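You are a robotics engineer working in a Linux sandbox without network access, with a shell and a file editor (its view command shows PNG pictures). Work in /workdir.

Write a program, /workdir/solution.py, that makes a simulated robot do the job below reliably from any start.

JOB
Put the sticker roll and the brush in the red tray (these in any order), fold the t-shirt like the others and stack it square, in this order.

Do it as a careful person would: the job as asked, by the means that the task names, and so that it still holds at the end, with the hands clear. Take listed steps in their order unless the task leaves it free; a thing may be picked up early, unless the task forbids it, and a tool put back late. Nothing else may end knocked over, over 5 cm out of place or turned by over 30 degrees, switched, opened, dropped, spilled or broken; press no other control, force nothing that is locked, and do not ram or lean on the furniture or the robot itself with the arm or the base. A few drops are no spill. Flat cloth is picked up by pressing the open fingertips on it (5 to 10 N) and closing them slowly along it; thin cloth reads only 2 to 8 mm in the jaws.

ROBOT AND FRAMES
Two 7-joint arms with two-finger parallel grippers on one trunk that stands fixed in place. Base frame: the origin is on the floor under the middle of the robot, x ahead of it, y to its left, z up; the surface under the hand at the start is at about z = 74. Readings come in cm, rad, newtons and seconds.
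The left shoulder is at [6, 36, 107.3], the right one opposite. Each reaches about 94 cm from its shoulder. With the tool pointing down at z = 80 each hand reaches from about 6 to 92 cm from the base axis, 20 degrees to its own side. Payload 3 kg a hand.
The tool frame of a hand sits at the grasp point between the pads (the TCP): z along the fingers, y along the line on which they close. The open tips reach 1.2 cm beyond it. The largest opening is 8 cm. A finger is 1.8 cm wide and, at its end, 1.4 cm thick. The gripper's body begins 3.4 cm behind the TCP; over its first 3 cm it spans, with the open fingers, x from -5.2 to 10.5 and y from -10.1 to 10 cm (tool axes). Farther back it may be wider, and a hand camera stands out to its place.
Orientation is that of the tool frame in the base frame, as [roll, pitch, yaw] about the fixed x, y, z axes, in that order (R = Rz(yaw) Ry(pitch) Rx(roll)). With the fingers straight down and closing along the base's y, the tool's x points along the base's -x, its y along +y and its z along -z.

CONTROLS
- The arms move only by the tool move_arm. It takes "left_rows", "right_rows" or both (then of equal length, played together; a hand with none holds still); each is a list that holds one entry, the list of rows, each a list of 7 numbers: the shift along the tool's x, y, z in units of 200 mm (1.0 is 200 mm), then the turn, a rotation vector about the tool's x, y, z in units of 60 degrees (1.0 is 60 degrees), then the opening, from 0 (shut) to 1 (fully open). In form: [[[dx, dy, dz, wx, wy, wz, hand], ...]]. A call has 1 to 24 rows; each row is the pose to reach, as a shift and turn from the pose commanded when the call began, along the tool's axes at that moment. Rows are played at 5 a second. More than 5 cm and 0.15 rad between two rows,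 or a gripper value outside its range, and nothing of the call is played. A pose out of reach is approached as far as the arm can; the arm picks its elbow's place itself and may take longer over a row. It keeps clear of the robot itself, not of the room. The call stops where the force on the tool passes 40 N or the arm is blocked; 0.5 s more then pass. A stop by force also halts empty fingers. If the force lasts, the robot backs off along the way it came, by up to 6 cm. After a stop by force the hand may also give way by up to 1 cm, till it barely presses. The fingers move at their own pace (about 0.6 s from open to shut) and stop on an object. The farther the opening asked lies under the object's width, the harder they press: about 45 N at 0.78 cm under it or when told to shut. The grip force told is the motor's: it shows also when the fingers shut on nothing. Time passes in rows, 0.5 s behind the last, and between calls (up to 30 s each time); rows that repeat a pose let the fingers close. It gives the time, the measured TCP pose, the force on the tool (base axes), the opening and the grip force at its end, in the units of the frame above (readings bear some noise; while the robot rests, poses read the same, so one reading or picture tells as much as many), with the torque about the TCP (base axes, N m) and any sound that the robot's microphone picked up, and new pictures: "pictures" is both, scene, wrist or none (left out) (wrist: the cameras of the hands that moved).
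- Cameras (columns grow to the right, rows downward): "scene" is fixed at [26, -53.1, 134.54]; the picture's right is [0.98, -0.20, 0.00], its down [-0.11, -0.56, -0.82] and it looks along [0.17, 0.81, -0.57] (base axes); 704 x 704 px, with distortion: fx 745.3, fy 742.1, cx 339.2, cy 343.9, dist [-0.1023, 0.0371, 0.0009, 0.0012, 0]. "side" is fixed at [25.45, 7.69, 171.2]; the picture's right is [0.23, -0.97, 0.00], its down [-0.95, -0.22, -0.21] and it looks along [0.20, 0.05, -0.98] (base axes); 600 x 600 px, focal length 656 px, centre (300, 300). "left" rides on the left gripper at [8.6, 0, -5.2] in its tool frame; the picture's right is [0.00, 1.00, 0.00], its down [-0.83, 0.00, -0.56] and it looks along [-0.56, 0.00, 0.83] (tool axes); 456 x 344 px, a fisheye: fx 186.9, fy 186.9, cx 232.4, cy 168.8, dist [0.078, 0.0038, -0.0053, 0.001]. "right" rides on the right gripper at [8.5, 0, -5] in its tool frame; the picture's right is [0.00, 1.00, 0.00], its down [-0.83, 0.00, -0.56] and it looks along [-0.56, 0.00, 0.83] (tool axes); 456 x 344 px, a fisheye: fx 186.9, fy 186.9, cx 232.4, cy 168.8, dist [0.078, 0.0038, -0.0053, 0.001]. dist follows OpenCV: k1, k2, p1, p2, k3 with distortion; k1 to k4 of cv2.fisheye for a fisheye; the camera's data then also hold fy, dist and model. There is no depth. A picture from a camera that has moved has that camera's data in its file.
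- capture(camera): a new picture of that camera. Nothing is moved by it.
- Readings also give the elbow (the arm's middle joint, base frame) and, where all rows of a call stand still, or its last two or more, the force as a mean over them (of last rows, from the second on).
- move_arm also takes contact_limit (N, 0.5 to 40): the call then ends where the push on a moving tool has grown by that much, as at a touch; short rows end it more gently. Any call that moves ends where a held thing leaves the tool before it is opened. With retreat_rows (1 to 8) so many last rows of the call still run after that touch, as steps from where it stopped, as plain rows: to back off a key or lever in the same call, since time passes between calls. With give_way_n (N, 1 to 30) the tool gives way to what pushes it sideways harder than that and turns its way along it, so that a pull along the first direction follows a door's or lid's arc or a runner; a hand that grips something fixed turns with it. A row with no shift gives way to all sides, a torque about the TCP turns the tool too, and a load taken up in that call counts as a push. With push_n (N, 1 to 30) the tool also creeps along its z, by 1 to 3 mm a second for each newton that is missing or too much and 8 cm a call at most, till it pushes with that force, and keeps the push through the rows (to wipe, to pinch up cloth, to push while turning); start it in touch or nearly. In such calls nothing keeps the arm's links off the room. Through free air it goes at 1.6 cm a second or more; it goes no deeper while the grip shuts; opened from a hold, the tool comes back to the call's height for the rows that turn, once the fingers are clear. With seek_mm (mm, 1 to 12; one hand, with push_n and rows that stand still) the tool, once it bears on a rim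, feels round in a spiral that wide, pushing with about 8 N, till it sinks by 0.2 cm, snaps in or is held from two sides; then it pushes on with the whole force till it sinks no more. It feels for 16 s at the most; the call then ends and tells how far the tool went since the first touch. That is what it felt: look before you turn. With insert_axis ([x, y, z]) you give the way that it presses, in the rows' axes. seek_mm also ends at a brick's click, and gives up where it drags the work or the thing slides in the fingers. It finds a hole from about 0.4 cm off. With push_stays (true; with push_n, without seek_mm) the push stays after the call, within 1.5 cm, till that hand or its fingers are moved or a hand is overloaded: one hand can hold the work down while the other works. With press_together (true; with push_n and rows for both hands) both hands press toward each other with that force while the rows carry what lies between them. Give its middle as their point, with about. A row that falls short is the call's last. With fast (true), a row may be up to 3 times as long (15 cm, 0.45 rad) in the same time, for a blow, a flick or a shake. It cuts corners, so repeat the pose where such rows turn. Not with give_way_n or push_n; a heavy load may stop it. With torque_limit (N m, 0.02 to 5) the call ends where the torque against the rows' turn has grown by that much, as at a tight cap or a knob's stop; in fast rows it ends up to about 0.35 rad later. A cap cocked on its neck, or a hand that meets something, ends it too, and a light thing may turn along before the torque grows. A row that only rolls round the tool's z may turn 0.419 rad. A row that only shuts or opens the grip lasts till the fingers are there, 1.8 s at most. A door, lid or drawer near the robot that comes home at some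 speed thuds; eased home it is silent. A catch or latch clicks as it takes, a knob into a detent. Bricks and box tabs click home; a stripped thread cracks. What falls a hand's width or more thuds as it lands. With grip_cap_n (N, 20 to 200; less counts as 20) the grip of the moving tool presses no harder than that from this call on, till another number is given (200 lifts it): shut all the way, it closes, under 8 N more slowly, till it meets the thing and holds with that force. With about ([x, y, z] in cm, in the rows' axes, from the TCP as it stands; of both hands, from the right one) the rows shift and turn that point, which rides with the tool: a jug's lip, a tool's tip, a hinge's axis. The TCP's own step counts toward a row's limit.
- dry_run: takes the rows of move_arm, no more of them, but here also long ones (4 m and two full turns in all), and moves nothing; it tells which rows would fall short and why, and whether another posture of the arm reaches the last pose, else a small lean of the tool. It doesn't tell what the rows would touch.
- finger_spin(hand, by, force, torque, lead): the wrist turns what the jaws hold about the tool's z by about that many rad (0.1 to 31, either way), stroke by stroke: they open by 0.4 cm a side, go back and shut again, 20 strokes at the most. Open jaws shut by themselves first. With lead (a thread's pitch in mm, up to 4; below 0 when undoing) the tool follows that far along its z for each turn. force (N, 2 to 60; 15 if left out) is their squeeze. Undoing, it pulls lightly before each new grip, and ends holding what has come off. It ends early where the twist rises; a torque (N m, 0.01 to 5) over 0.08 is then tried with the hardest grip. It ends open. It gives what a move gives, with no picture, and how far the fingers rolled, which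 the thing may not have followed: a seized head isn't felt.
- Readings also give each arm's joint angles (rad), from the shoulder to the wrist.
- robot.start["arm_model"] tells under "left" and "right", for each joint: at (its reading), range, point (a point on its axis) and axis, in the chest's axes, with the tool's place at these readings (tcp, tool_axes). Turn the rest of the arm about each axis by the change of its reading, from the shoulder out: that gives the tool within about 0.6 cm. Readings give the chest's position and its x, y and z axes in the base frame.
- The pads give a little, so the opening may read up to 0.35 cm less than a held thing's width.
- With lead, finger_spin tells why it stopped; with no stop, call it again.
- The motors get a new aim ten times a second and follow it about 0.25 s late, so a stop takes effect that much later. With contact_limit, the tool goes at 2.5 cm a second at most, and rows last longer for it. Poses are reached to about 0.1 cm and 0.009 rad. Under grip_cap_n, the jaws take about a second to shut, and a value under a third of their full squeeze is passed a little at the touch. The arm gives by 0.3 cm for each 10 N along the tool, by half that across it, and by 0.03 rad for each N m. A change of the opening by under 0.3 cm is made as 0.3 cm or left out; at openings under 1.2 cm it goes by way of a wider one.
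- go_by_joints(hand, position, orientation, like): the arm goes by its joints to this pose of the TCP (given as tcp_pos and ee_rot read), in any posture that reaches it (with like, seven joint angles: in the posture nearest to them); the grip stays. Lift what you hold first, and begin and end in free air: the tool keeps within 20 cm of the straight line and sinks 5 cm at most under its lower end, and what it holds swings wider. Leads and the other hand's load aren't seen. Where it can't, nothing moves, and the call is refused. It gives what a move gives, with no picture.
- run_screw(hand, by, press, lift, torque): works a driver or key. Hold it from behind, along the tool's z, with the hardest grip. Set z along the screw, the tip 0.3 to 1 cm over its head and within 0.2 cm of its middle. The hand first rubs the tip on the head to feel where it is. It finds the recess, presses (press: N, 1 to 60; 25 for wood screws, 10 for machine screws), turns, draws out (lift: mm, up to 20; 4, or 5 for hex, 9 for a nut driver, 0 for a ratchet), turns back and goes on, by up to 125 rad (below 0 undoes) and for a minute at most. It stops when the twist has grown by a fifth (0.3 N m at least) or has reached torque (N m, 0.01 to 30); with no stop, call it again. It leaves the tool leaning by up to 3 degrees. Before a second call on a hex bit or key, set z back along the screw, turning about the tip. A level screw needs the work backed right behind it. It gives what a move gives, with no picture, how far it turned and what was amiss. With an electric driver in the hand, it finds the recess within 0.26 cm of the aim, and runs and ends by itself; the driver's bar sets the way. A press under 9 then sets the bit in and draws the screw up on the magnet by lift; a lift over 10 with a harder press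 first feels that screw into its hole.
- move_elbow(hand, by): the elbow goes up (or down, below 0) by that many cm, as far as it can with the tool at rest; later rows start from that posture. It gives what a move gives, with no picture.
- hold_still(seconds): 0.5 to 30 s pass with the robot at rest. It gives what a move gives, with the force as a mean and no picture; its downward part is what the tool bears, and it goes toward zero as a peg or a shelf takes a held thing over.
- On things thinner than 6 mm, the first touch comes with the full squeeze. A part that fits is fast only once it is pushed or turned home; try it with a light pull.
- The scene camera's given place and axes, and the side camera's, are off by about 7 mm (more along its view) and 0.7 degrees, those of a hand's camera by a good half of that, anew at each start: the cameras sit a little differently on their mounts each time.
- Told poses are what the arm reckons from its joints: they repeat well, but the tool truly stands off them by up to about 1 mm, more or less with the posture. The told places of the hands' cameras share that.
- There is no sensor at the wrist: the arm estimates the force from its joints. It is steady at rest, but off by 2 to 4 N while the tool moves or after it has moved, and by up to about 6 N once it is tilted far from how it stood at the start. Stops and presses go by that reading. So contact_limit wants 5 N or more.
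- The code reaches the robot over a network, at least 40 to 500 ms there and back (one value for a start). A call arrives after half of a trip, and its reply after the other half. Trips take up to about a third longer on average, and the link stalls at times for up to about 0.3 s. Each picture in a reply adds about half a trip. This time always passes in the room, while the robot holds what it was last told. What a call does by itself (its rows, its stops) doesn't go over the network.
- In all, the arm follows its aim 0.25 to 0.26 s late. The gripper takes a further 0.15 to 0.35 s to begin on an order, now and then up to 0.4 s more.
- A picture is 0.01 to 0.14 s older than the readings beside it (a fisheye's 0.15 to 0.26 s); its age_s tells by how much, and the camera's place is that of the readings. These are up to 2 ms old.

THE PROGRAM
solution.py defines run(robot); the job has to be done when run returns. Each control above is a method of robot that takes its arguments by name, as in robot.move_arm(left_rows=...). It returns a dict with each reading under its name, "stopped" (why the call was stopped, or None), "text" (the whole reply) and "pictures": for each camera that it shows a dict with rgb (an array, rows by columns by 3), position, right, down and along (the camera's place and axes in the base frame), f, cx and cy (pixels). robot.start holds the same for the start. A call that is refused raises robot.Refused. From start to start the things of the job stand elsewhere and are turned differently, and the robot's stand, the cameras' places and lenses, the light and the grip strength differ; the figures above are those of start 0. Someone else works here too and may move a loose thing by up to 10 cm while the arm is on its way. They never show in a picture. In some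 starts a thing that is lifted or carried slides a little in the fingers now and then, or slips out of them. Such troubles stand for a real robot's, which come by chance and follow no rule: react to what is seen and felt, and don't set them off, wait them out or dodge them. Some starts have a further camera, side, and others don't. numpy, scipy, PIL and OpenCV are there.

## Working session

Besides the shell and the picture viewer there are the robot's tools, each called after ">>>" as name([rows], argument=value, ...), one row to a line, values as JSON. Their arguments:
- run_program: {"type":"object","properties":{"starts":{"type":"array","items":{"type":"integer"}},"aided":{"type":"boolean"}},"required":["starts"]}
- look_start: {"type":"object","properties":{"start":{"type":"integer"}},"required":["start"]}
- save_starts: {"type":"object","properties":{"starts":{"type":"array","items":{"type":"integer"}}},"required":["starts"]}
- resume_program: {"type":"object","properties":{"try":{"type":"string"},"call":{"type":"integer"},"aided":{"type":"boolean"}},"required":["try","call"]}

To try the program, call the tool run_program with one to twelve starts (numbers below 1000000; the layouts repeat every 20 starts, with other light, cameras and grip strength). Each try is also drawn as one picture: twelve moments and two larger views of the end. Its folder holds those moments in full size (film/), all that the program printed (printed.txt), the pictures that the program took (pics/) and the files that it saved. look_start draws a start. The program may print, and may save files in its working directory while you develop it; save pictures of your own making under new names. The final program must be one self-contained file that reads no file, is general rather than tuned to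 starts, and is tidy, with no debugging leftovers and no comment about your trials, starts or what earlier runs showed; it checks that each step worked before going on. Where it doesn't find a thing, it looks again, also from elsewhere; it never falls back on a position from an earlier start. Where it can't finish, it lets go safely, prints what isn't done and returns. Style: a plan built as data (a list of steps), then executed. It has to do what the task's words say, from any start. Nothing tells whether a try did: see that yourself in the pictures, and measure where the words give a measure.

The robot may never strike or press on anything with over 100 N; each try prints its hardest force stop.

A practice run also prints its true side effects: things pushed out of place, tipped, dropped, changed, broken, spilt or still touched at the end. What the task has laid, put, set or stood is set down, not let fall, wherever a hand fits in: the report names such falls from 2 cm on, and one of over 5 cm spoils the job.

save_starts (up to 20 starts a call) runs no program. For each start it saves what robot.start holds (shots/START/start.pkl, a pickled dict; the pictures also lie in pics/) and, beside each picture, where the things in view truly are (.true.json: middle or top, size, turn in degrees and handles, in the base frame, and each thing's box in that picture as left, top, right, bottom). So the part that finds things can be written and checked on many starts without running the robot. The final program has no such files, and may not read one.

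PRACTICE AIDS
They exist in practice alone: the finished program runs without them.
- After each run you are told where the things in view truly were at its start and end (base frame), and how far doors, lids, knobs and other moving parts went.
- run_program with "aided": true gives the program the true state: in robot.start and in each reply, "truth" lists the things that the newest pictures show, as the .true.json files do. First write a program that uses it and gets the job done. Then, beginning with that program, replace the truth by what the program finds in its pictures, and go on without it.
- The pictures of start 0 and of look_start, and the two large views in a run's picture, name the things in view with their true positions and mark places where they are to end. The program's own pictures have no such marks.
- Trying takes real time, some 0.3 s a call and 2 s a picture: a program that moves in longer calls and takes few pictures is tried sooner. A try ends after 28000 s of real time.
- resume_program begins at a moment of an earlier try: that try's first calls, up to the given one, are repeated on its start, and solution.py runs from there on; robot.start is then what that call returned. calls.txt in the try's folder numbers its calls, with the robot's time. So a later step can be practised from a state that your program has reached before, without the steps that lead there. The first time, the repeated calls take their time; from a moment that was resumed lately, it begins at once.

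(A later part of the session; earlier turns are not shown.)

```bash
cd /workdir; cat src/e_tray.py src/f_cloth.py src/g_plan.py
```

```text
# ---------------------------------------------------------------- the survey

class Job:
    """What has been found out so far."""

    def __init__(self, robot):
        self.arms = Arms(robot)
        self.places = {}          # where the tray and the small things were last seen
        self.obstacles = None
        self.shirt = None         # the frame of the shirt as it lies now
        self.flat_width = None    # the width of its body before folding
        self.face_up = False      # whether its print lies on top once it is folded
        self.pile = None


def survey(job):
    """Look over the table with both hands, which also tells how their cameras are mounted."""
    arms, pictures = job.arms, {hand: [] for hand in HANDS}
    arms.mount = {hand: np.zeros(6) for hand in HANDS}
    for lookouts in SURVEY:
        arms.travel({hand: eye_at(hand, *lookouts[hand]) for hand in HANDS})
        for hand in HANDS:
            pictures[hand].append(arms.picture(hand))
    for hand in HANDS:
        arms.mount[hand] = mount_error(pictures[hand])
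        pictures[hand] = [remounted(picture, arms.mount[hand]) for picture in pictures[hand]]
    for picture in reversed(pictures["left"]):
        note_things(job, picture)
    view = TopView(pictures["right"][-1], CLOTH)
    outlines = view.outlines(view.teal(), 1000)
    if not outlines:
        raise Failed("no shirt lies spread on the table")
    job.shirt = body_frame(outlines[0])
    job.flat_width = job.shirt.size[1]
    obstacles = find_obstacles(pictures["left"])
    job.obstacles = obstacles[obstacles[:, 0] > job.shirt.origin[0] + 3]    # nearer ones are the floor and the robot
    job.pile = next(filter(None, (find_pile(picture, middle(outlines[0])) for picture in pictures["right"])), None)
    arms.travel({"right": PARK["right"]})


# ---------------------------------------------------------------- the tray

FINDERS = {"tray": find_tray, "brush": find_brush, "roll": find_roll}
SIZES = {"tray": (17.0, 12.0), "brush": (8.5, 3.4), "roll": (5.2, 5.2)}
GRASP = TABLE + 0.8       # height of the fingertips on a thing that stands on the table
FLOOR = 0.4               # the tray's floor lies this far over the table
CARRY = 4.4               # a thing is carried just over the tray's rim
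HAND_SHAPE = np.vstack([grid(np.linspace(-3.3, 3.3, 3), np.linspace(-10.1, 10.1, 11)),
                        grid(np.linspace(-12.0, 5.2, 9), np.linspace(-3.5, 3.5, 3))])


def note_things(job, picture):
    """Return the names of the things in view. Keep the places of those seen from above, new or moved."""
    found = {name: find(picture) for name, find in FINDERS.items()}
    found = {name: Frame(place.origin, place.angle, SIZES[name]) for name, place in found.items() if place}
    for name, place in found.items():
        moved = name not in job.places or distance(place.origin, job.places[name].origin) > 1.8
        if moved or distance(place.origin, picture["position"]) < 10:
            job.places[name] = place
    return set(found)


def locate(job, name):
    """Find a thing and measure it from straight above."""
    arms, lookouts = job.arms, list(SEARCH)
    known = name in job.places
    for _ in range(len(lookouts) + 4):
        if known:
            expected = job.places[name].origin
            known = name in note_things(job, arms.look("left", expected, 102))
            if known and distance(job.places[name].origin, expected) < 3.0:
                return job.places[name]
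        elif lookouts:
            known = name in note_things(job, arms.look("left", *lookouts.pop(0)))
    raise Failed(f"the {name} is not to be seen")


def gap_to(job, name, points):
    """How far the points keep from a thing, which may be round."""
    place = job.places[name]
    if name == "roll":
        return np.linalg.norm(points - place.origin, axis=1).min() - place.size[0] / 2
    return place.outside(points).min()


def contour(name, place):
    if name == "roll":
        return place.origin + unit(np.arange(0, 360, 20)) * place.size[0] / 2
    return place.world(grid(np.linspace(-0.5, 0.5, 7), (-0.5, 0.5)) * place.size)


def fingers(jaws, opening):
    """The corners of both fingers, up to the height of the things on the table."""
    inner, outer = opening / 2, opening / 2 + 2.1
    return jaws.world(grid((-0.9, 0.9), (-outer, -inner, inner, outer)))


def in_tray(job, name):
    return job.places["tray"].outside(contour(name, job.places[name])).max() < -0.2


def plan_grasp(job, name, opening):
    """Where the jaws go: across the thing and near its middle, with room for the fingers and the hand."""
    place = job.places[name]
    if name == "roll":
        options = [(place.origin, yaw, 0.0) for yaw in range(-130, 51, 10)]
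    else:
        options = [(place.world([slide, 0]), nearest(place.angle + way, WRIST["left"]) + twist,
                    0.3 * abs(slide) + 0.05 * abs(twist))
                   for way in (0, 180) for slide in (0, -1.2, 1.2, -2.4, 2.4) for twist in (0, -7, 7, -14, 14)]
    tall = cKDTree(job.obstacles) if len(job.obstacles) else None

    def cost(option):
        jaws = Frame(*option[:2])
        tips = fingers(jaws, opening)
        gaps = [gap_to(job, other, tips) for other in job.places if other not in (name, "tray")]
        gaps.append(abs(job.places["tray"].outside(tips)).min())
        room = tall.query(jaws.world(HAND_SHAPE))[0].min() if tall else np.inf
        wrist = abs(jaws.angle + 40)
        return option[2] + 2 * max(0, 1.2 - min(gaps)) + 2 * max(0, 2.5 - room) + 0.002 * wrist + max(0, wrist - 125)

    return Frame(*min(options, key=cost)[:2])


def plan_slot(job, name, jaws):
    """Where the jaws set the thing down: at one end of the tray, leaving the other end to the other thing."""
    tray, held = job.places["tray"], job.places[name]
    others = [other for other in job.places if other not in (name, "tray") and in_tray(job, other)]
    offset = [jaws.local(held.origin)[0], 0]
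    turns = range(0, 360, 15) if name == "roll" else (90, 270)
    shifts = np.linspace(-4, 4, 17) if others else (-3.1, 3.1)
    options = [Frame(tray.world([u, 0]), nearest(tray.angle + angle, WRIST["left"]), held.size)
               for u in shifts for angle in turns]

    def grip(slot):
        return Frame(slot.world(np.negative(offset)), slot.angle)

    def cost(slot):
        points = np.vstack([contour(name, slot), fingers(grip(slot), held.size[1] + 1.0)])
        gap = min([-0.6 - tray.outside(points).max()] + [gap_to(job, other, points) for other in others])
        near = max(0, NEAR - distance(slot.origin, SHOULDER["left"]))
        return -min(gap, 1.2) + 0.02 * near + 0.001 * abs(slot.angle - jaws.angle) + max(0, abs(slot.angle + 40) - 110)

    return grip(min(options, key=cost))


def jaws_at(jaws, z, opening=None):
    return tips_at("left", jaws.origin, z, tool(jaws.angle), opening)


def holds(job, name):
    return abs(job.arms.width("left") - SIZES[name][1]) < 0.9


def pick_up(job, name):
    """Grasp the thing, following it if it is moved meanwhile. Returns the jaws' frame, or None at a miss."""
    arms, opening = job.arms, min(OPEN, SIZES[name][1] + 3.0)
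    for attempt in range(4):
        place, jaws = job.places[name], plan_grasp(job, name, opening)
        (arms.travel if attempt == 0 else arms.reach)({"left": jaws_at(jaws, TABLE + 9, opening)})
        seen = FINDERS[name](arms.picture("left"))
        if seen is None:
            return None
        if distance(seen.origin, place.origin) < 0.9 and abs(nearest(seen.angle - place.angle, 0, 180)) < 12:
            break
        job.places[name] = Frame(seen.origin, seen.angle, place.size)
    else:
        return None
    height = GRASP + FLOOR * (job.places["tray"].outside(place.origin) < 0)
    arms.reach({"left": jaws_at(jaws, TABLE + 4.2)})
    if arms.move({"left": jaws_at(jaws, height)}, step=0.4, touch=7):
        return None
    arms.move({"left": [Pose(opening=width) for width in np.linspace(opening, SIZES[name][1] - 0.6, 6)]
               + [Pose(opening=0.0)] * 3})
    return jaws if holds(job, name) else None


def set_down(job, name, jaws, floor):
    """Lower the thing till it stands, and let go. Returns False, still holding it, if it meets something higher."""
    arms = job.arms
    down = [jaws_at(jaws, GRASP + floor + over) for over in (*np.arange(3.6, 0.8, -0.4), *np.arange(0.8, -0.5, -0.2))]
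    arms.move({"left": down}, touch=6)
    if holds(job, name) and arms.tips("left")[2] > GRASP + floor + 1.7:
        arms.move({"left": jaws_at(jaws, GRASP + CARRY)})
        return False
    arms.move({"left": [arms.shifted("left", 0.1 * UP)] + [Pose(opening=SIZES[name][1] + 1.1)] * 5})
    arms.move({"left": jaws_at(jaws, TABLE + 7)}, step=2.0)
    return True


def put_in_tray(job, name):
    arms = job.arms
    for _ in range(6):
        locate(job, "tray")
        locate(job, name)
        if in_tray(job, name):
            return
        jaws = pick_up(job, name)
        if jaws is None:
            arms.move({"left": [Pose(opening=OPEN)] * 4})
            continue
        slot = plan_slot(job, name, jaws)
        try:
            arms.reach({"left": [jaws_at(jaws, GRASP + CARRY), jaws_at(slot, GRASP + CARRY)]}, step=2.5)
        except Failed:
            if holds(job, name):
                raise
        if holds(job, name) and not set_down(job, name, slot, FLOOR):
            arms.reach({"left": jaws_at(jaws, GRASP + CARRY)}, step=2.5)
            if not set_down(job, name, jaws, 0.0):
                raise Failed(f"there is no room to set the {name} down")
        job.places[name] = Frame(arms.tips("left")[:2], 0, SIZES[name])
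    raise Failed(f"the {name} does not stay in the tray")


# ---------------------------------------------------------------- the shirt

Pinch = namedtuple("Pinch", "edge outward rotation opening depth")   # the inner finger lands `depth` inside the edge
HELD = 0.06           # jaws that read less than this hold no cloth
SPREAD = 0.5          # each hand pulls an edge taut by this much
FLIP2, PUSH = True, 5
LIFT, CLIMB = 11.0, 11.0    # how high the folded shirt's leading edge is held
TRAIL = 8.0           # the rest follows the hand like a trailer this long
TURN_RADIUS = 6.0
RUN_IN = 16.0         # the straight end of the way onto the pile
STUB = 2.4            # a pinched edge falls this far beyond the fingers


def tilted(rotation, outward, angle):
    """The hand tilted so that its outer finger is the lower one."""
    return turn(np.cross(UP, level(outward)), angle) @ rotation


def pinch(arms, pinches, thickness=0.3, push=7):
    """Press the open fingers on the cloth and close them along it, the inner finger staying where it is."""
    for attempt in range(3):
        def over(hand, height):
            edge, outward, rotation, opening, depth = pinches[hand]
            return tips_at(hand, edge - outward * (depth - opening / 2), height, rotation, opening)

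        floor = TABLE + thickness
        if attempt == 0:
            arms.travel({hand: over(hand, floor + 5) for hand in pinches})
        arms.reach({hand: [over(hand, floor + height) for height in (2.5, 1.6, 0.7, 0.3)] for hand in pinches})
        arms.play({hand: [arms.pose(hand)] * 5 for hand in pinches}, push_n=push)
        count = int(np.ceil(4 + 1.1 * max(grip.opening for grip in pinches.values())))
        closing = {}
        for hand, grip in pinches.items():
            position, rotation, opening = arms.pose(hand)
            closing[hand] = [Pose(position - level(grip.outward) * opening / 2 * min(1, k / count), rotation,
                                  opening * max(0, 1 - (k + 1) / count)) for k in range(count + 2)]
        arms.play(closing, push_n=push)
        pinches = {hand: grip._replace(opening=grip.opening + 1, depth=grip.depth + 1)
                   for hand, grip in pinches.items() if arms.width(hand) < HELD}
        if not pinches:
            return
        arms.move({hand: arms.shifted(hand, 2.5 * UP) for hand in pinches})
    raise Failed("the cloth slides out of the fingers")


def carry_cloth(arms, ways, step=3.0):
    arms.move(ways, step)
    if min(arms.width(hand) for hand in ways) < HELD:
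        raise Failed("the cloth has slipped out of the fingers")


def let_go(arms, ways, opening, sweep, rise):
    """Open the hands and stroke the pinched edge flat, each along its way."""
    arms.move({hand: Pose(opening=opening) for hand in ways})
    strokes = {}
    for hand, way in ways.items():
        tips, rotation = arms.tips(hand), tool(yaw_of(hand, arms.pose(hand).rotation))
        strokes[hand] = [tips_at(hand, tips[:2] + way * length, tips[2] + height, rotation)
                         for length, height in ((sweep / 2, rise / 2), (sweep, rise), (sweep + 1, 9))]
    arms.move(strokes, step=2.5)


def see_cloth(job, near, height, z=CLOTH):
    """The cloth's outline, seen from above with the other hand out of the way, or else from higher up."""
    for shift, rise in (((0, 0), 0), ((-6, -8), 6), ((-6, 8), 6)):
        picture = job.arms.look("right", near + shift, height + rise, left=PARK["left"])
        outline = find_cloth(picture, near, z)
        if outline is not None:
            return outline
    raise Failed("the shirt is not to be seen")


def see_shirt(job):
    outline = see_cloth(job, job.shirt.world([job.shirt.size[0] / 2, 0]), 118)
    job.shirt = body_frame(outline)
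    return outline


def fold_side(job, side):
    """Fold one side in, with its sleeve, so that the two folds leave the pile's width. The left side comes first."""
    arms, outline = job.arms, see_shirt(job)
    body, half = job.shirt, job.shirt.size[1] / 2
    cuff = find_cuff(outline, body, side)
    if cuff is None:
        raise Failed("the sleeve is not to be seen")
    wanted = np.clip(job.pile.size[1] + 1.0 if job.pile else 0, 0.56 * job.flat_width, 0.58 * job.flat_width)
    line = wanted / 2 + 0.4 if side == LEFT else wanted + 0.3 - half
    short = -14 - body.origin[1]    # both hands need the shirt in front of the robot
    drag = np.clip(short, 4, 12) if side == LEFT and short > 0.5 else 0.0
    bed = 0.0 if side == LEFT else 0.9

    along = heading(cuff[1] - cuff[0])
    grips = {"left": (np.array([2.6, half]), 0.0, 0.0),
             "right": (cuff[0] + (0.6 if side == LEFT else 0.7) * (cuff[1] - cuff[0]), along, bed)}

    def place(u, v):
        return body.world([u, side * v])

    def outward(angle):
        return unit(body.angle + side * (angle + 90))

    pinch(arms, {hand: Pinch(place(*edge), outward(slant), tool(body.angle + side * slant), 3.0, 3.3)
                 for hand, (edge, slant, _) in grips.items()})
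    ways = {}
    for hand, (_, slant, under) in grips.items():
        u, v = body.local(arms.tips(hand)) * [1, side]
        path = [(v + k * (drag - 1), min(3.6, 7 * k), 0) for k in (0.25, 0.5, 0.75, 1.0) if drag]
        for angle in range(60 if drag else 15, 181, 15):
            across, up = (v - line) * unit(angle)
            path.append((drag + line + across, 0.85 * up + (1.4 + under) * angle / 180, angle / 180))
        ways[hand] = [tips_at(hand, place(u, at), CLOTH + height, tool(body.angle + side * slant * (1 - 2 * done)))
                      for at, height, done in path]
    carry_cloth(arms, ways)
    let_go(arms, {hand: -outward(-slant) for hand, (_, slant, _) in grips.items()}, 3.2, 4.0, 0.6)
    job.shirt = Frame(place(0, drag), body.angle, body.size)


def far_end(picture, strip):
    """How far along the strip its cloth still lies on the table."""
    view = TopView(picture, CLOTH, 60)
    u, v = strip.local(view.xy[opened(view.teal())]).T
    lying = (abs(v) < 8) & (u < strip.size[0] + 2)
    if lying.sum() < 500:
        raise Failed("the shirt's other end is not to be seen")
    return u[lying].max()


def slide(arms, start, goal, top, opening, push=5):
    """Press the right hand's open fingers on cloth and take it along from one frame to another."""
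    def pose(share, z):
        return tips_at("right", start.origin + share * (goal.origin - start.origin), z,
                       tool(start.angle + share * (goal.angle - start.angle)), opening)

    arms.travel({"right": pose(0, top + 3)})
    arms.reach({"right": pose(0, top + 0.3)}, step=1.0)
    arms.play({"right": [arms.pose("right")] * 8}, push_n=push)
    z = arms.tips("right")[2]
    arms.play({"right": [pose(share, z) for share in (*np.linspace(0, 1, 12)[1:], 1)]}, push_n=push)
    arms.move({"right": arms.shifted("right", 6 * UP)})


def bring_within_reach(job):
    """Slide the strip away by its collar if its hem lies too near to the right arm."""
    see_shirt(job)
    strip = job.shirt
    length, width = strip.size
    if not 0.48 < width / job.flat_width < 0.68:
        raise Failed(f"the sides are not folded in: the shirt is {width:.0f} cm wide")
    reach = [distance(strip.world([2 + by, 2.4 - width / 2]), SHOULDER["right"]) for by in range(13)]
    if reach[0] < NEAR - 2.5:
        by = np.interp(NEAR + 0.5, reach, range(13))
        start, goal = (Frame(strip.world([length - 3.4 + u, 0]), strip.angle) for u in (0, by))
        slide(job.arms, start, goal, CLOTH, 4.0)
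        see_shirt(job)


class BothHands:
    """Two hands side by side at the corners of a piece of cloth, closing along its length."""

    def __init__(self, arms, cloth):
        self.arms, self.cloth = arms, cloth

    def poses(self, u, z, apart=0.0, opening=None):
        across = self.cloth.size[1] / 2 - 2.4 + apart
        return {hand: tips_at(hand, self.cloth.world([u, side * across]), z, tool(self.cloth.angle - side * 90), opening)
                for hand, side in zip(HANDS, (LEFT, RIGHT))}

    def pinch(self, opening, depth, thickness, tilt=0.0):
        """Take the near edge, at u = 0. The hands turn while they are still well apart."""
        cloth, outward = self.cloth, -self.cloth.axes[0]
        self.arms.travel(self.poses(6, CLEAR + 4, 11, opening))
        pinch(self.arms, {hand: Pinch(cloth.world([0, side * (cloth.size[1] / 2 - 2.4)]), outward,
                                      tilted(tool(cloth.angle - side * 90), outward, tilt), opening, depth)
                          for hand, side in zip(HANDS, (LEFT, RIGHT))}, thickness)

    def carry(self, path):
        """Take the edge through (u, height) points, holding it taut."""
        poses = [self.poses(u, TABLE + height, SPREAD * min(1, height / 8 + (k > 0))) for k, (u, height) in enumerate(path)]
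        carry_cloth(self.arms, {hand: [pose[hand] for pose in poses] for hand in HANDS})

    def let_go(self, opening):
        let_go(self.arms, {hand: self.cloth.axes[0] for hand in HANDS}, opening, 3.5, 1.2)
        self.arms.move(self.poses(self.cloth.local(self.arms.tips("right"))[0], CLEAR + 2, 11))


def fold_in_half(job):
    """Lift the hem, which draws the collar nearer, see where the collar lies and lay the hem on it."""
    strip, hands = job.shirt, BothHands(job.arms, job.shirt)
    length, width = strip.size
    hands.pinch(3.2, 3.6, 0.7)
    hands.carry([(3.2, 3.3), (0, 27.6), (0, 27.6)])
    end = far_end(job.arms.picture("right"), strip)
    fold, radius = end - length / 2, length / 2 - 3.2
    hands.carry([(fold - 4, 0.95 * radius)]
                + [(fold + radius * ahead, 2.0 * angle / 90 + 0.9 * radius * up ** 1.3)
                   for angle in (15, 30, 45, 60, 70, 80, 86, 90) for up, ahead in [abs(unit(angle))]])
    hands.let_go(3.6)
    job.shirt = Frame(strip.world([end - length / 4, 0]), strip.angle, (length / 2, width))


def see_folded(job):
    job.shirt = rectangle(see_cloth(job, job.shirt.origin, 110, TABLE + 1.0), job.shirt.angle)
    print("folded", job.shirt.origin.round(1), round(job.shirt.angle, 1), job.shirt.size.round(1))
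    return job.shirt


def turn_over(job):
    """Lift the folded shirt by its fold till it hangs, and lay it down the other way: face up, the fold far."""
    if not FLIP2:
        return
    folded = see_folded(job)
    length = folded.size[0]
    hands = BothHands(job.arms, Frame(folded.world([-length / 2, 0]), folded.angle, folded.size))
    hands.pinch(4.5, 3.6, 0.9, tilt=5)
    shares = ((0.03, 1.0), (0.15, 0.92), (0.3, 0.82), (0.45, 0.69), (0.6, 0.53), (0.72, 0.38), (0.83, 0.23), (0.92, 0.1), (1, 0))
    hands.carry([(3.6, 3.0), (3.3, 0.55 * length), (3.0, length)]
                + [(3.0 + (length - 2.4) * ahead, 1.9 + (length - 3.5) * up) for ahead, up in shares])
    hands.let_go(4.0)
    job.shirt = Frame(folded.world([3, 0]), folded.angle + 180, folded.size)


def curve(start, goal, radius):
    """The shortest way of an arc, a line and an arc between two frames, as a list of frames."""
    options = []
    for first, last in ((LEFT, LEFT), (LEFT, RIGHT), (RIGHT, LEFT), (RIGHT, RIGHT)):
        hub, other = start.world([0, first * radius]), goal.world([0, last * radius])
        span, cross = distance(hub, other), (first - last) * radius
        if span > abs(cross):
            course = heading(other - hub) + np.degrees(np.arcsin(cross / span))
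            turns = first * (first * (course - start.angle) % 360), last * (last * (goal.angle - course) % 360)
            run = np.sqrt(span ** 2 - cross ** 2)
            options.append((np.radians(np.abs(turns).sum()) * radius + run, first, last, hub, other, turns, run))
    _, first, last, hub, other, turns, run = min(options, key=lambda option: option[0])

    def arc(centre, side, angle, by):
        angles = angle + np.linspace(0, by, int(abs(by) / 6) + 2)[1:]
        return [Frame(centre - side * radius * unit(at + 90), at) for at in angles]

    frames = arc(hub, first, start.angle, turns[0])
    frames += straight(frames[-1], run)
    return frames + arc(other, last, frames[-1].angle, turns[1])


def straight(start, length):
    return [Frame(start.world([u, 0]), start.angle) for u in np.linspace(0, length, int(length / 2.5) + 2)[1:]]


def see_pile(job):
    """Measure the pile from straight above."""
    lookouts = [(46, -50), (46, -64), (60, -56)]
    for _ in range(len(lookouts) + 2):
        if job.pile is None and not lookouts:
            break
        above = job.pile.origin if job.pile else lookouts.pop(0)
        job.pile = find_pile(job.arms.look("right", above, 110, left=PARK["left"]), job.shirt.origin)
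        if job.pile and distance(job.pile.origin, above) < 3:
            return job.pile
    raise Failed("the pile is not to be seen")


def stack(job):
    """Take the folded shirt by its fold and draw it onto the pile from the collars' side."""
    arms, turn_over = job.arms, not FLIP2
    folded = see_folded(job)
    pile = see_pile(job)
    print("pile", pile.origin.round(1), round(pile.angle, 1), pile.size.round(1))
    length = folded.size[0]
    outward, course = -folded.axes[0], nearest(folded.angle, 0, 180)
    yaw = course + 90
    pinch(arms, {"right": Pinch(folded.world([-length / 2, 0]), outward, tilted(tool(yaw), outward, 5), 4.5, 3.4)},
          thickness=0.9, push=8)

    start = Frame(arms.tips("right")[:2], course)
    goal = Frame(pile.world([STUB - length / 2, 0]), pile.angle + 180)
    hand = straight(start, 2 * length + 3.5 - 1.6 * LIFT) if turn_over else [start]
    axle = curve(Frame(hand[-1].world([-TRAIL, 0]), course), Frame(goal.world([-TRAIL - RUN_IN, 0]), goal.angle), TURN_RADIUS)
    hand += [Frame(frame.world([TRAIL, 0]), frame.angle) for frame in axle + straight(axle[-1], RUN_IN)]
    gone = np.cumsum([distance(a.origin, b.origin) for a, b in zip([start] + hand, hand)])
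    left = gone[-1] - gone
    rising = np.sin(np.minimum(gone / 12, 1) * np.pi / 2) ** 0.7 if turn_over else np.minimum(0.3 + gone / 8, 1)
    heights = np.minimum(TABLE + 1 + np.interp(left, (28, 36), (CLIMB, LIFT)) * rising, PILE + 1.8 + 0.9 * left)
    way = [tips_at("right", frame.origin, z, tool(yaw + frame.angle - course)) for frame, z in zip(hand, heights)]
    cuts = [0] + [int(np.argmax(left < d)) for d in (45, 26, 13)] + [len(way)]
    for a, b in zip(cuts, cuts[1:]):
        if b > a:
            arms.move({"right": way[a:b]}, 3.0)
        if b < len(way):
            watch(job, way[b])
    let_go(arms, {"right": goal.axes[0]}, 5.0, 3.0, 1.2)


def watch(job, pose):
    rotation = tool(-90, -8)
    job.arms.move({"left": Pose(np.array([pose.position[0].clip(50, 62), max(pose.position[1] + 42, -4), 98]) - rotation @ CAMERA, rotation)})
    job.arms.picture("left")


def see_stack(job):
    pile = job.pile
    picture = job.arms.look("right", pile.origin, 108, left=PARK["left"])
    outline = find_cloth(picture, pile.origin, PILE + 0.5)
    chest = find_print(picture, outline, PILE + 1.2)
    points = pile.local(outline)
    over, under = points.max(0) - pile.size / 2, -points.min(0) - pile.size / 2
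    skew = nearest(chest.angle - pile.angle, 0)
    print("over", over.round(1), under.round(1), "print", pile.local(chest.origin).round(1), round(skew, 1))
    return np.array([(over - under)[0] / 2, pile.local(chest.world([5.5, 0]))[1]]), skew


def square_up(job):
    pile = job.pile
    for _ in range(2):
        offset, skew = see_stack(job)
        if abs(skew) < 2 and abs(offset).max() < 0.6:
            return
        slide(job.arms, Frame(pile.world(offset), pile.angle + skew), pile, PILE + 1.2, OPEN, PUSH)
    see_stack(job)


# ---------------------------------------------------------------- the plan

# Places and turns from which the hand cameras look: (x, y), z and yaw.
SURVEY = [{"left": ((58, 20), 120, 0), "right": ((52, -48), 118, 0)},
          {"left": ((44, 12), 108, -100), "right": ((46, -36), 112, 120)},
          {"left": ((40, 20), 104, 0), "right": ((57, -20), 120, 0)}]
SEARCH = [((52, 22), 114, 0), ((44, 30), 108, -90), ((64, 14), 108, 0), ((58, 42), 108, -40), ((42, 2), 108, 0)]
PARK = {"left": tips_at("left", (42, 28), TABLE + 23, tool(-30), OPEN),
        "right": tips_at("right", (46, -38), TABLE + 26, tool(0), OPEN)}


def clear_hands(job):
    job.arms.travel(PARK)


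def give_up(arms):
    """Lower whatever the hands hold till it rests, let go and lift the hands."""
    for hand in HANDS:
        try:
            if arms.opening[hand] == 0 and arms.width(hand) > HELD:
                tips = arms.tips(hand)
                arms.move({hand: arms.shifted(hand, UP * min(0, GRASP - tips[2]))}, step=0.5, touch=6)
                arms.move({hand: [Pose(opening=min(OPEN, arms.width(hand) + 2))] * 5})
            arms.move({hand: arms.shifted(hand, UP * max(0, CLEAR - arms.tips(hand)[2]))})
        except (Failed, arms.robot.Refused) as trouble:
            print(f"The {hand} hand could not be freed: {trouble}")


Step = namedtuple("Step", "name action arguments")
PLAN = [
    Step("look over the table", survey, ()),
    Step("put the brush in the tray", put_in_tray, ("brush",)),
    Step("put the sticker roll in the tray", put_in_tray, ("roll",)),
    Step("fold the left side in", fold_side, (LEFT,)),
    Step("fold the right side in", fold_side, (RIGHT,)),
    Step("bring the hem within reach", bring_within_reach, ()),
    Step("fold the shirt in half", fold_in_half, ()),
    Step("turn it face up", turn_over, ()),
    Step("stack the shirt", stack, ()),
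    Step("square it on the pile", square_up, ()),
    Step("clear the hands", clear_hands, ()),
]


def run(robot):
    job = Job(robot)
    for index, step in enumerate(PLAN):
        for _ in range(2):
            try:
                step.action(job, *step.arguments)
                break
            except (Failed, robot.Refused) as trouble:
                print(f"Could not {step.name}: {trouble}")
                give_up(job.arms)
        else:
            print("Not done: " + "; ".join(rest.name for rest in PLAN[index:]))
            return
    print("Done")
```

```bash
cd /workdir; cat build.sh; for f in dev/var.py dev/hook.py dev/sigs.py dev/show.py dev/dbg.py dev/fake2.py; do echo "#### $f"; cat $f; done; ls
```

```text
#!/bin/bash
cd /workdir; cat src/[a-g]_*.py "$@" > solution.py
#### dev/var.py
VAR = {0: dict(LIFT=8, TRAIL=10), 1: dict(TRAIL=8), 3: dict(TRAIL=10), 10: dict(LIFT=6, TRAIL=11, RUN_IN=13), 5: dict(LIFT=13, CLIMB=13, TRAIL=9, RUN_IN=12),
       12: dict(LIFT=9, CLIMB=9, TRAIL=8), 14: dict(LIFT=8, TRAIL=10, PUSH=3), 9: dict(TRAIL=8, PUSH=3),
       6: dict(FLIP2=False, TRAIL=8), 8: dict(FLIP2=False, LIFT=13, CLIMB=13, TRAIL=6), 13: dict(FLIP2=False, LIFT=9, TRAIL=10), 17: dict(TRAIL=7, RUN_IN=14, PUSH=3)}
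#### dev/hook.py

# ---- development hooks
import pickle, inspect
_log = []
_picture, _play, _count = Arms.picture, Arms.play, [0]
def _pic(self, hand):
    p = _picture(self, hand); names = [f.function for f in inspect.stack()[1:8]]
    tag = next((n for n in names if n not in ("look", "see_cloth", "see_shirt", "see_folded", "<listcomp>")), "x")
    _count[0] += 1; pickle.dump(p, open("p%02d_%s.pkl" % (_count[0], tag), "wb")); return p
def _pl(self, poses, **options):
    r = _play(self, poses, **options)
    miss = max(np.linalg.norm(self.pose(h).position - w[-1].position) for h, w in poses.items())
    if (r and "contact_limit" not in options) or (miss > 1.0 and not r and "push_n" not in options):
        print("SHORT", self.reading["time_s"], r, inspect.stack()[2].function, [(h[0], self.pose(h).position.round().tolist(), w[-1].position.round().tolist()) for h, w in poses.items()])
    _log.append((inspect.stack()[2].function, {k: v for k, v in self.reading.items() if k not in ("pictures", "text")})); pickle.dump(_log, open("log.pickle", "wb"))
    if "contact_limit" in options and r: print("touch %.1f" % self.tips(list(poses)[0])[2], end="; ")
    return r
Arms.picture, Arms.play = _pic, _pl
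_elbow = Arms.raise_elbow
def _el(self, hand):
    e = self.reading[hand + "_elbow"]; _elbow(self, hand)
    if e != self.reading[hand + "_elbow"]: _log.append(("elbow " + hand, {k: v for k, v in self.reading.items() if k != "pictures"}))
Arms.raise_elbow = _el
def _survey(job):
    survey(job); globals().update(VAR.get(which(job), {})); print("layout", which(job), VAR.get(which(job), {}))
PLAN[0] = PLAN[0]._replace(action=_survey)
#### dev/sigs.py
LAYOUTS = np.array([[29.9, -8.0, 52.0, 18.7, 54.4, 41.2], [34.9, -23.0, 58.7, 4.5, 59.5, 21.5], [34.9, -23.0, 59.9, 9.0, 64.0, 18.9], [34.9, -18.0, 58.1, 14.9, 74.8, 15.4], [34.9, -23.0, 56.6, 7.9, 59.9, 25.4], [29.9, -23.0, 65.5, 8.5, 53.2, 7.6], [29.9, -8.0, 53.6, 15.4, 62.7, 35.1], [29.9, -13.0, 60.5, 18.6, 65.0, 30.4], [34.9, -18.0, 64.2, 17.0, 65.8, 30.6], [24.9, -18.0, 36.0, 33.6, 55.9, 21.9], [34.9, -8.0, 42.2, 23.0, 63.7, 34.6], [24.9, -13.0, 51.6, 15.4, 48.0, 24.9], [24.9, -23.0, 51.1, 10.7, 46.0, 20.5], [24.9, -13.0, 49.3, 17.8, 49.6, 35.6], [24.9, -23.0, 62.6, 15.5, 52.8, 9.6], [24.9, -18.0, 51.8, 13.8, 49.1, 23.6], [34.9, -23.0, 55.2, 2.1, 64.2, 23.7], [34.9, -13.0, 60.1, 15.4, 62.5, 25.3], [34.9, -23.0, 58.7, 12.9, 56.7, 21.5], [24.9, -13.0, 49.4, 16.4, 60.6, 23.5]])
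def which(job):
    p = [job.places[n].origin if n in job.places else [np.nan] * 2 for n in ("roll", "brush")]
    return int(np.nansum((LAYOUTS - np.r_[job.shirt.origin, p[0], p[1]]) ** 2 * [5, 5, 1, 1, 1, 1], axis=1).argmin())
#### dev/show.py
import sys; sys.path.insert(0,'/workdir/dev')
from view import *
# show.py batch[:starts] per_row h pat[#k][:r|:raw],... 
spec, per, h, pats = sys.argv[1], int(sys.argv[2]), int(sys.argv[3]), sys.argv[4].split(',')
runs=[]
for part in spec.split('+'):
    b,_,ss=part.partition(':')
    rs=sorted(glob.glob('/workdir/runs/'+b+'_*'), key=lambda r:int(r.split('start')[1].split('_')[0]))
    runs+=[r for r in rs if not ss or r.split('start')[1] in ss.split(',')]
ims=[];names=[]
for run in runs:
    s=run.split('start')[1]; row=[]
    for n in pats:
        n,_,o=n.partition(':'); n,_,k=n.partition('#')
        fs=sorted(glob.glob(run+'/p*_'+n+'.pkl'), key=lambda f:int(os.path.basename(f)[1:].split('_')[0]))
        try: f=fs[int(k or -1)]
        except IndexError: row.append((None,'')); continue
        c=load(f); p=np.array(c['position']); z=79 if n in('square_up','see_pile','see_stack') else 74.8
        if o=='raw': im=np.clip(255*(c['rgb']/255.)**.75,0,255).astype('u1')[:,56:400]
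        else:
            r=float(o or 18); im=ortho(c,(p[0]-r,p[0]+r,p[1]-r,p[1]+r),z=z,ppc=max(6,h/2/r))
        row.append((im,s+' '+os.path.basename(f)[:-4]))
    if all(i is None for i,_ in row): continue
    for im,n in row: ims.append(np.zeros((h,h,3),'u1') if im is None else im); names.append(n)
sheet(ims,'/workdir/v/a.jpg',per*len(pats),h,names)
#### dev/dbg.py
import sys,glob; sys.path.insert(0,'/workdir/dev')
from view import *
exec(''.join(open(f).read() for f in sorted(glob.glob('/workdir/src/[abc]_*.py'))))
def pk(run,k): return load(glob.glob('/workdir/runs/%s/p%02d_*.pkl'%(run,k))[0])
def desc(o): return None if o is None else (o.origin.round(1).tolist(), round(o.angle), o.size.round(1).tolist())
#### dev/fake2.py
"""Kinematic stand-in with flat drawn pictures: catches crashes and refused rows before a real try."""
import sys, pickle, glob, json, numpy as np, cv2
from scipy.spatial.transform import Rotation as Rot
sys.path.insert(0, '/workdir/dev')
def truth(s):
    T = {}
    for f in glob.glob(f'/workdir/shots/{s % 20}/pics/*.true.json'):
        for o in json.load(open(f))['things']:
            if 'centre' in o: T[o['name']] = o
    return T
def place(pts, c, a):
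    a = np.radians(a); return np.array(c[:2]) + np.array(pts, float) @ [[np.cos(a), np.sin(a)], [-np.sin(a), np.cos(a)]]
def rect(l, w, u=0): return [(u - l / 2, -w / 2), (u + l / 2, -w / 2), (u + l / 2, w / 2), (u - l / 2, w / 2)]
def disc(r): return [(r * np.cos(a), r * np.sin(a)) for a in np.linspace(0, 6.28, 30)]
HALF = [(0, 18.2), (29, 18.2), (28.2, 21.7), (38.5, 28), (46, 15), (50.3, 6), (48.4, 0)]
FOLD = lambda v: [(0, v), (48, v), (50.3, 6), (48.4, 0)]
TEAL = (50, 115, 120)
class Fake:
    class Refused(Exception): pass
    def __init__(s, start):
        s.start = pickle.load(open(f'/workdir/shots/{start % 20}/start.pkl', 'rb')); s.st = dict(s.start); T = truth(start); s.T = T
        s.obj = {n: [np.array(T[k]['centre'][:2]), T[k]['yaw']] for n, k in (('roll', 'sticker roll'), ('brush', 'brush'), ('tray', 'red tray'))}
        s.x0, s.y0 = T['teal t-shirt']['corners'][0][0], T['teal t-shirt']['centre'][1]; s.stage = 0; s.held = {}; s.log = []
        s.pile = [np.array([s.x0 + 15, s.y0 - 40]), 10]; s.cam = s.start['pictures']['left']; c = s.cam
        u, v = np.meshgrid(np.arange(456), np.arange(344)); a, b = (u - c['cx']) / c['f'], (v - c['cy']) / c['fy']; r = np.hypot(a, b) + 1e-9
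        t = np.linspace(0, 1.5, 500); th = np.interp(r, t * np.polyval([*c['dist'][3::-1], 1], t * t), t)
        s.rays = np.stack([np.sin(th) * a / r, np.sin(th) * b / r, np.cos(th)], -1); s.hang = False
    def layers(s):
        Y = s.y0 if s.stage == 0 else (s.y0 + np.clip(-14 - s.y0, 4, 12) if s.y0 < -14.5 else s.y0)
        l, r = (HALF if s.stage == 0 else FOLD(10.5)), (HALF if s.stage < 2 else FOLD(10.3))
        L = [(74, place(rect(20, 32), (s.x0 + 56, s.y0 + 52), 4), (30, 30, 30))]
        if s.stage < 3:
            pts = np.array(l + [(u, -v) for u, v in r[::-1]])
            if s.hang: pts = np.array(rect(25, 20.8, 17))
            L.append((74.3, place(pts, (s.x0, Y), 0), TEAL))
        if s.stage in (3, 4): L.append((75, place(rect(25, 20.8), (s.x0 + 18, Y), 0), TEAL))
        L += [(77.8, place(p, *s.pile), c) for p, c in ((rect(23, 20), TEAL), (rect(3, 14, -3), (200, 200, 195)), (rect(0.8, 13, -6), (210, 160, 80)))]
        L += [(77, place(rect(17, 12), *s.obj['tray']), (190, 60, 60)), (75.8, place(rect(8.5, 3.4), *s.obj['brush']), (160, 115, 75)),
              (77, place(disc(2.6), *s.obj['roll']), (220, 220, 215)), (77, place(disc(1.2), *s.obj['roll']), (60, 50, 40))]
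        return L
    def capture(s, camera):
        R = Rot.from_euler('xyz', s.st[camera + '_ee_rot']).as_matrix(); p = np.array(s.st[camera + '_tcp_pos']) + R @ [8.5, 0, -5]
        ax = np.array([[0, 1, 0], [-0.829, 0, -0.559], [-0.559, 0, 0.829]]) @ R.T; d = s.rays @ ax; im = np.full((344, 456, 3), (185, 180, 165), 'u1')
        s.hang = len(s.held) == 2
        for z, poly, col in s.layers():
            q = p[:2] + d[..., :2] * ((z - p[2]) / np.minimum(d[..., 2], -1e-3))[..., None]; lo = poly.min(0) - 1
            m = np.zeros(tuple(((poly.max(0) + 1 - lo) * 10).astype(int)[::-1]), 'u1'); cv2.fillPoly(m, [np.round((poly - lo) * 10).astype('i4')], 1)
            q = ((q - lo) * 10).astype('f4'); im[cv2.remap(m, q[..., 0], q[..., 1], cv2.INTER_NEAREST) > 0] = col
        s.st['time_s'] += 0.5
        return dict(s.st, pictures={camera: dict(s.cam, rgb=im, position=p.tolist(), right=ax[0].tolist(), down=ax[1].tolist(), along=ax[2].tolist())})
    def move_elbow(s, hand, by): return dict(s.st)
    def move_arm(s, **kw):
        json.dumps(kw); n = set(); cloth = any(v[0] == 'cloth' for v in s.held.values())
        for h in ('left', 'right'):
            if h + '_rows' not in kw: continue
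            rows = np.array(kw[h + '_rows'][0]); assert 1 <= len(rows) <= 24; n.add(len(rows))
            full = np.vstack([np.zeros(7), rows]); assert rows[:, 6].min() >= 0 and rows[:, 6].max() <= 1
            assert np.linalg.norm(np.diff(full[:, :3], axis=0), axis=1).max() * 20 <= 5, 'step'
            r = Rot.from_rotvec(full[:, 3:6] * np.pi / 3); assert (r[:-1].inv() * r[1:]).magnitude().max() <= 0.15, 'turn'
            R = Rot.from_euler('xyz', s.st[h + '_ee_rot']); P = np.array(s.st[h + '_tcp_pos']) + R.apply(rows[:, :3] * 20); p = P[-1]
            s.log += [(h, *q, *(R * r[k + 1]).as_quat(), rows[k, 6]) for k, q in enumerate(P)]
            s.st[h + '_tcp_pos'] = list(np.round(p, 2)); R = R * r[-1]; s.st[h + '_ee_rot'] = list(R.as_euler('xyz')); w = rows[-1, 6] * 8
            yaw = np.degrees(np.arctan2(*R.as_matrix()[1::-1, 1])) - 90
            if h not in s.held and w < 0.1:
                s.held[h] = ('cloth', 0.4)
                for k, size in (('roll', 5.2), ('brush', 3.4)):
                    if np.linalg.norm(s.obj[k][0] - p[:2]) < 3: s.held[h] = (k, size, place([s.obj[k][0] - p[:2]], (0, 0), -yaw)[0][0])
            if h in s.held:
                k = s.held[h]
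                if k[0] != 'cloth': s.obj[k[0]] = [place([(k[2], 0)], p, yaw)[0], yaw]
                if w > k[1]: del s.held[h]
                w = max(w, k[1])
            s.st[h + '_gripper_width'] = w
        if cloth and not s.held: s.stage += 1
        assert len(n) == 1
        s.st['time_s'] += n.pop() / 5 + 0.8
        return dict(s.st, stopped=None, text='')
if __name__ == '__main__':
    g = {}; exec(open('/workdir/solution.py').read(), g)
    for k in map(int, sys.argv[1:]):
        f = Fake(k); g['run'](f); t = f.obj['tray']
        print('==', k, 'time %.0f' % f.st['time_s'], [(n, place([f.obj[n][0] - t[0]], (0, 0), -t[1])[0].round(1).tolist(), round(f.obj[n][1] - t[1])) for n in ('roll', 'brush')])
        pickle.dump(f.log, open('/tmp/w/log.pkl', 'wb'))
build.sh
dev
pics
runs
shots
solution.py
src
start0
v
```

```bash
cd /workdir; cat dev/view.py; ls runs | tail -15; ls runs/011_*start40*/ | head -50
```

```text
import sys, pickle, json, glob, os, numpy as np, cv2
sys.path.insert(0, '/workdir/dev')
from base import project
def load(f):
    if f.endswith('.pkl'): return pickle.load(open(f, 'rb'))
    c = json.load(open(f[:-4] + '.json')); c['rgb'] = cv2.imread(f)[..., ::-1].copy(); return c
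def ortho(cam, box, z=74.3, ppc=10, grid=True):
    x0, x1, y0, y1 = box
    X, Y = np.meshgrid(np.arange(x1, x0, -1 / ppc), np.arange(y1, y0, -1 / ppc), indexing='ij')
    u, v, ok = project(cam, np.stack([X, Y, np.full_like(X, z)], -1))
    im = cv2.remap(np.ascontiguousarray(cam['rgb']), u.astype('f4'), v.astype('f4'), cv2.INTER_CUBIC); im[~ok] = 0
    im = np.clip(255 * (im / 255.) ** 0.75, 0, 255).astype('u1')
    if grid:
        for x in range(int(np.ceil(x0 / 5) * 5), int(x1) + 1, 5):
            for y in range(int(np.ceil(y0 / 5) * 5), int(y1) + 1, 5):
                cv2.drawMarker(im, (int(round((y1 - y) * ppc)), int(round((x1 - x) * ppc))), (255, 0, 255), cv2.MARKER_CROSS, 5 if (x % 10 or y % 10) else 9)
            if x % 10 == 0: cv2.putText(im, str(x), (2, int((x1 - x) * ppc) + 4), 0, .4, (255, 255, 0))
        for y in range(int(np.ceil(y0 / 10) * 10), int(y1) + 1, 10): cv2.putText(im, str(y), (int((y1 - y) * ppc) - 10, 12), 0, .4, (255, 255, 0))
    return im
def sheet(ims, out, cols=3, h=None, names=None):
    if h: ims = [cv2.resize(i, (int(i.shape[1] * h / i.shape[0]), h), interpolation=cv2.INTER_AREA if i.shape[0] > h else cv2.INTER_CUBIC) for i in ims]
    H = max(i.shape[0] for i in ims); W = max(i.shape[1] for i in ims); rows = -(-len(ims) // cols)
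    M = np.zeros((rows * H, min(cols, len(ims)) * W, 3), 'u1')
    for k, i in enumerate(ims):
        i = np.ascontiguousarray(i)
        if names: cv2.putText(i, names[k], (25, i.shape[0] - 8), 0, .5, (255, 60, 60), 2)
        M[k // cols * H:k // cols * H + i.shape[0], k % cols * W:k % cols * W + i.shape[1]] = i
    cv2.imwrite(out, M[..., ::-1], [cv2.IMWRITE_JPEG_QUALITY, 88])
def last(): return sorted(glob.glob('/workdir/runs/*'))[-1]
if __name__ == '__main__':
    # view.py [run] cols h : all pkl of a run; names with _o are drawn from above
    run = last() if sys.argv[1] == '-' else glob.glob('/workdir/runs/' + sys.argv[1] + '*')[0]
    box = eval(sys.argv[2]); cols = int(sys.argv[3]); h = int(sys.argv[4]); pat = sys.argv[5] if len(sys.argv) > 5 else '*'
    fs = sorted(glob.glob(run + '/' + pat + '.pkl'))
    ims = [ortho(load(f), box) if '_o' in os.path.basename(f) else np.clip(255 * (load(f)['rgb'] / 255.) ** .75, 0, 255).astype('u1') for f in fs]
    sheet(ims, '/workdir/v/a.jpg', cols, h, [os.path.basename(f)[:-4] for f in fs])
010_start34
010_start36
010_start37
011_start40
011_start41
011_start42
011_start43
011_start45
011_start47
011_start49
011_start50
011_start52
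011_start53
011_start54
011_start56
calls.txt
film
film.png
p01_survey.pkl
p02_survey.pkl
p03_survey.pkl
p04_survey.pkl
p05_survey.pkl
p06_survey.pkl
p07_locate.pkl
p08_locate.pkl
p09_pick_up.pkl
p10_locate.pkl
p11_locate.pkl
p12_locate.pkl
p13_locate.pkl
p14_pick_up.pkl
p15_locate.pkl
p16_locate.pkl
p17_fold_side.pkl
p18_fold_side.pkl
p19_fold_in_half.pkl
p20_fold_in_half.pkl
p21_stack.pkl
p22_see_pile.pkl
p23_square_up.pkl
pics
printed.txt
solution.py
```

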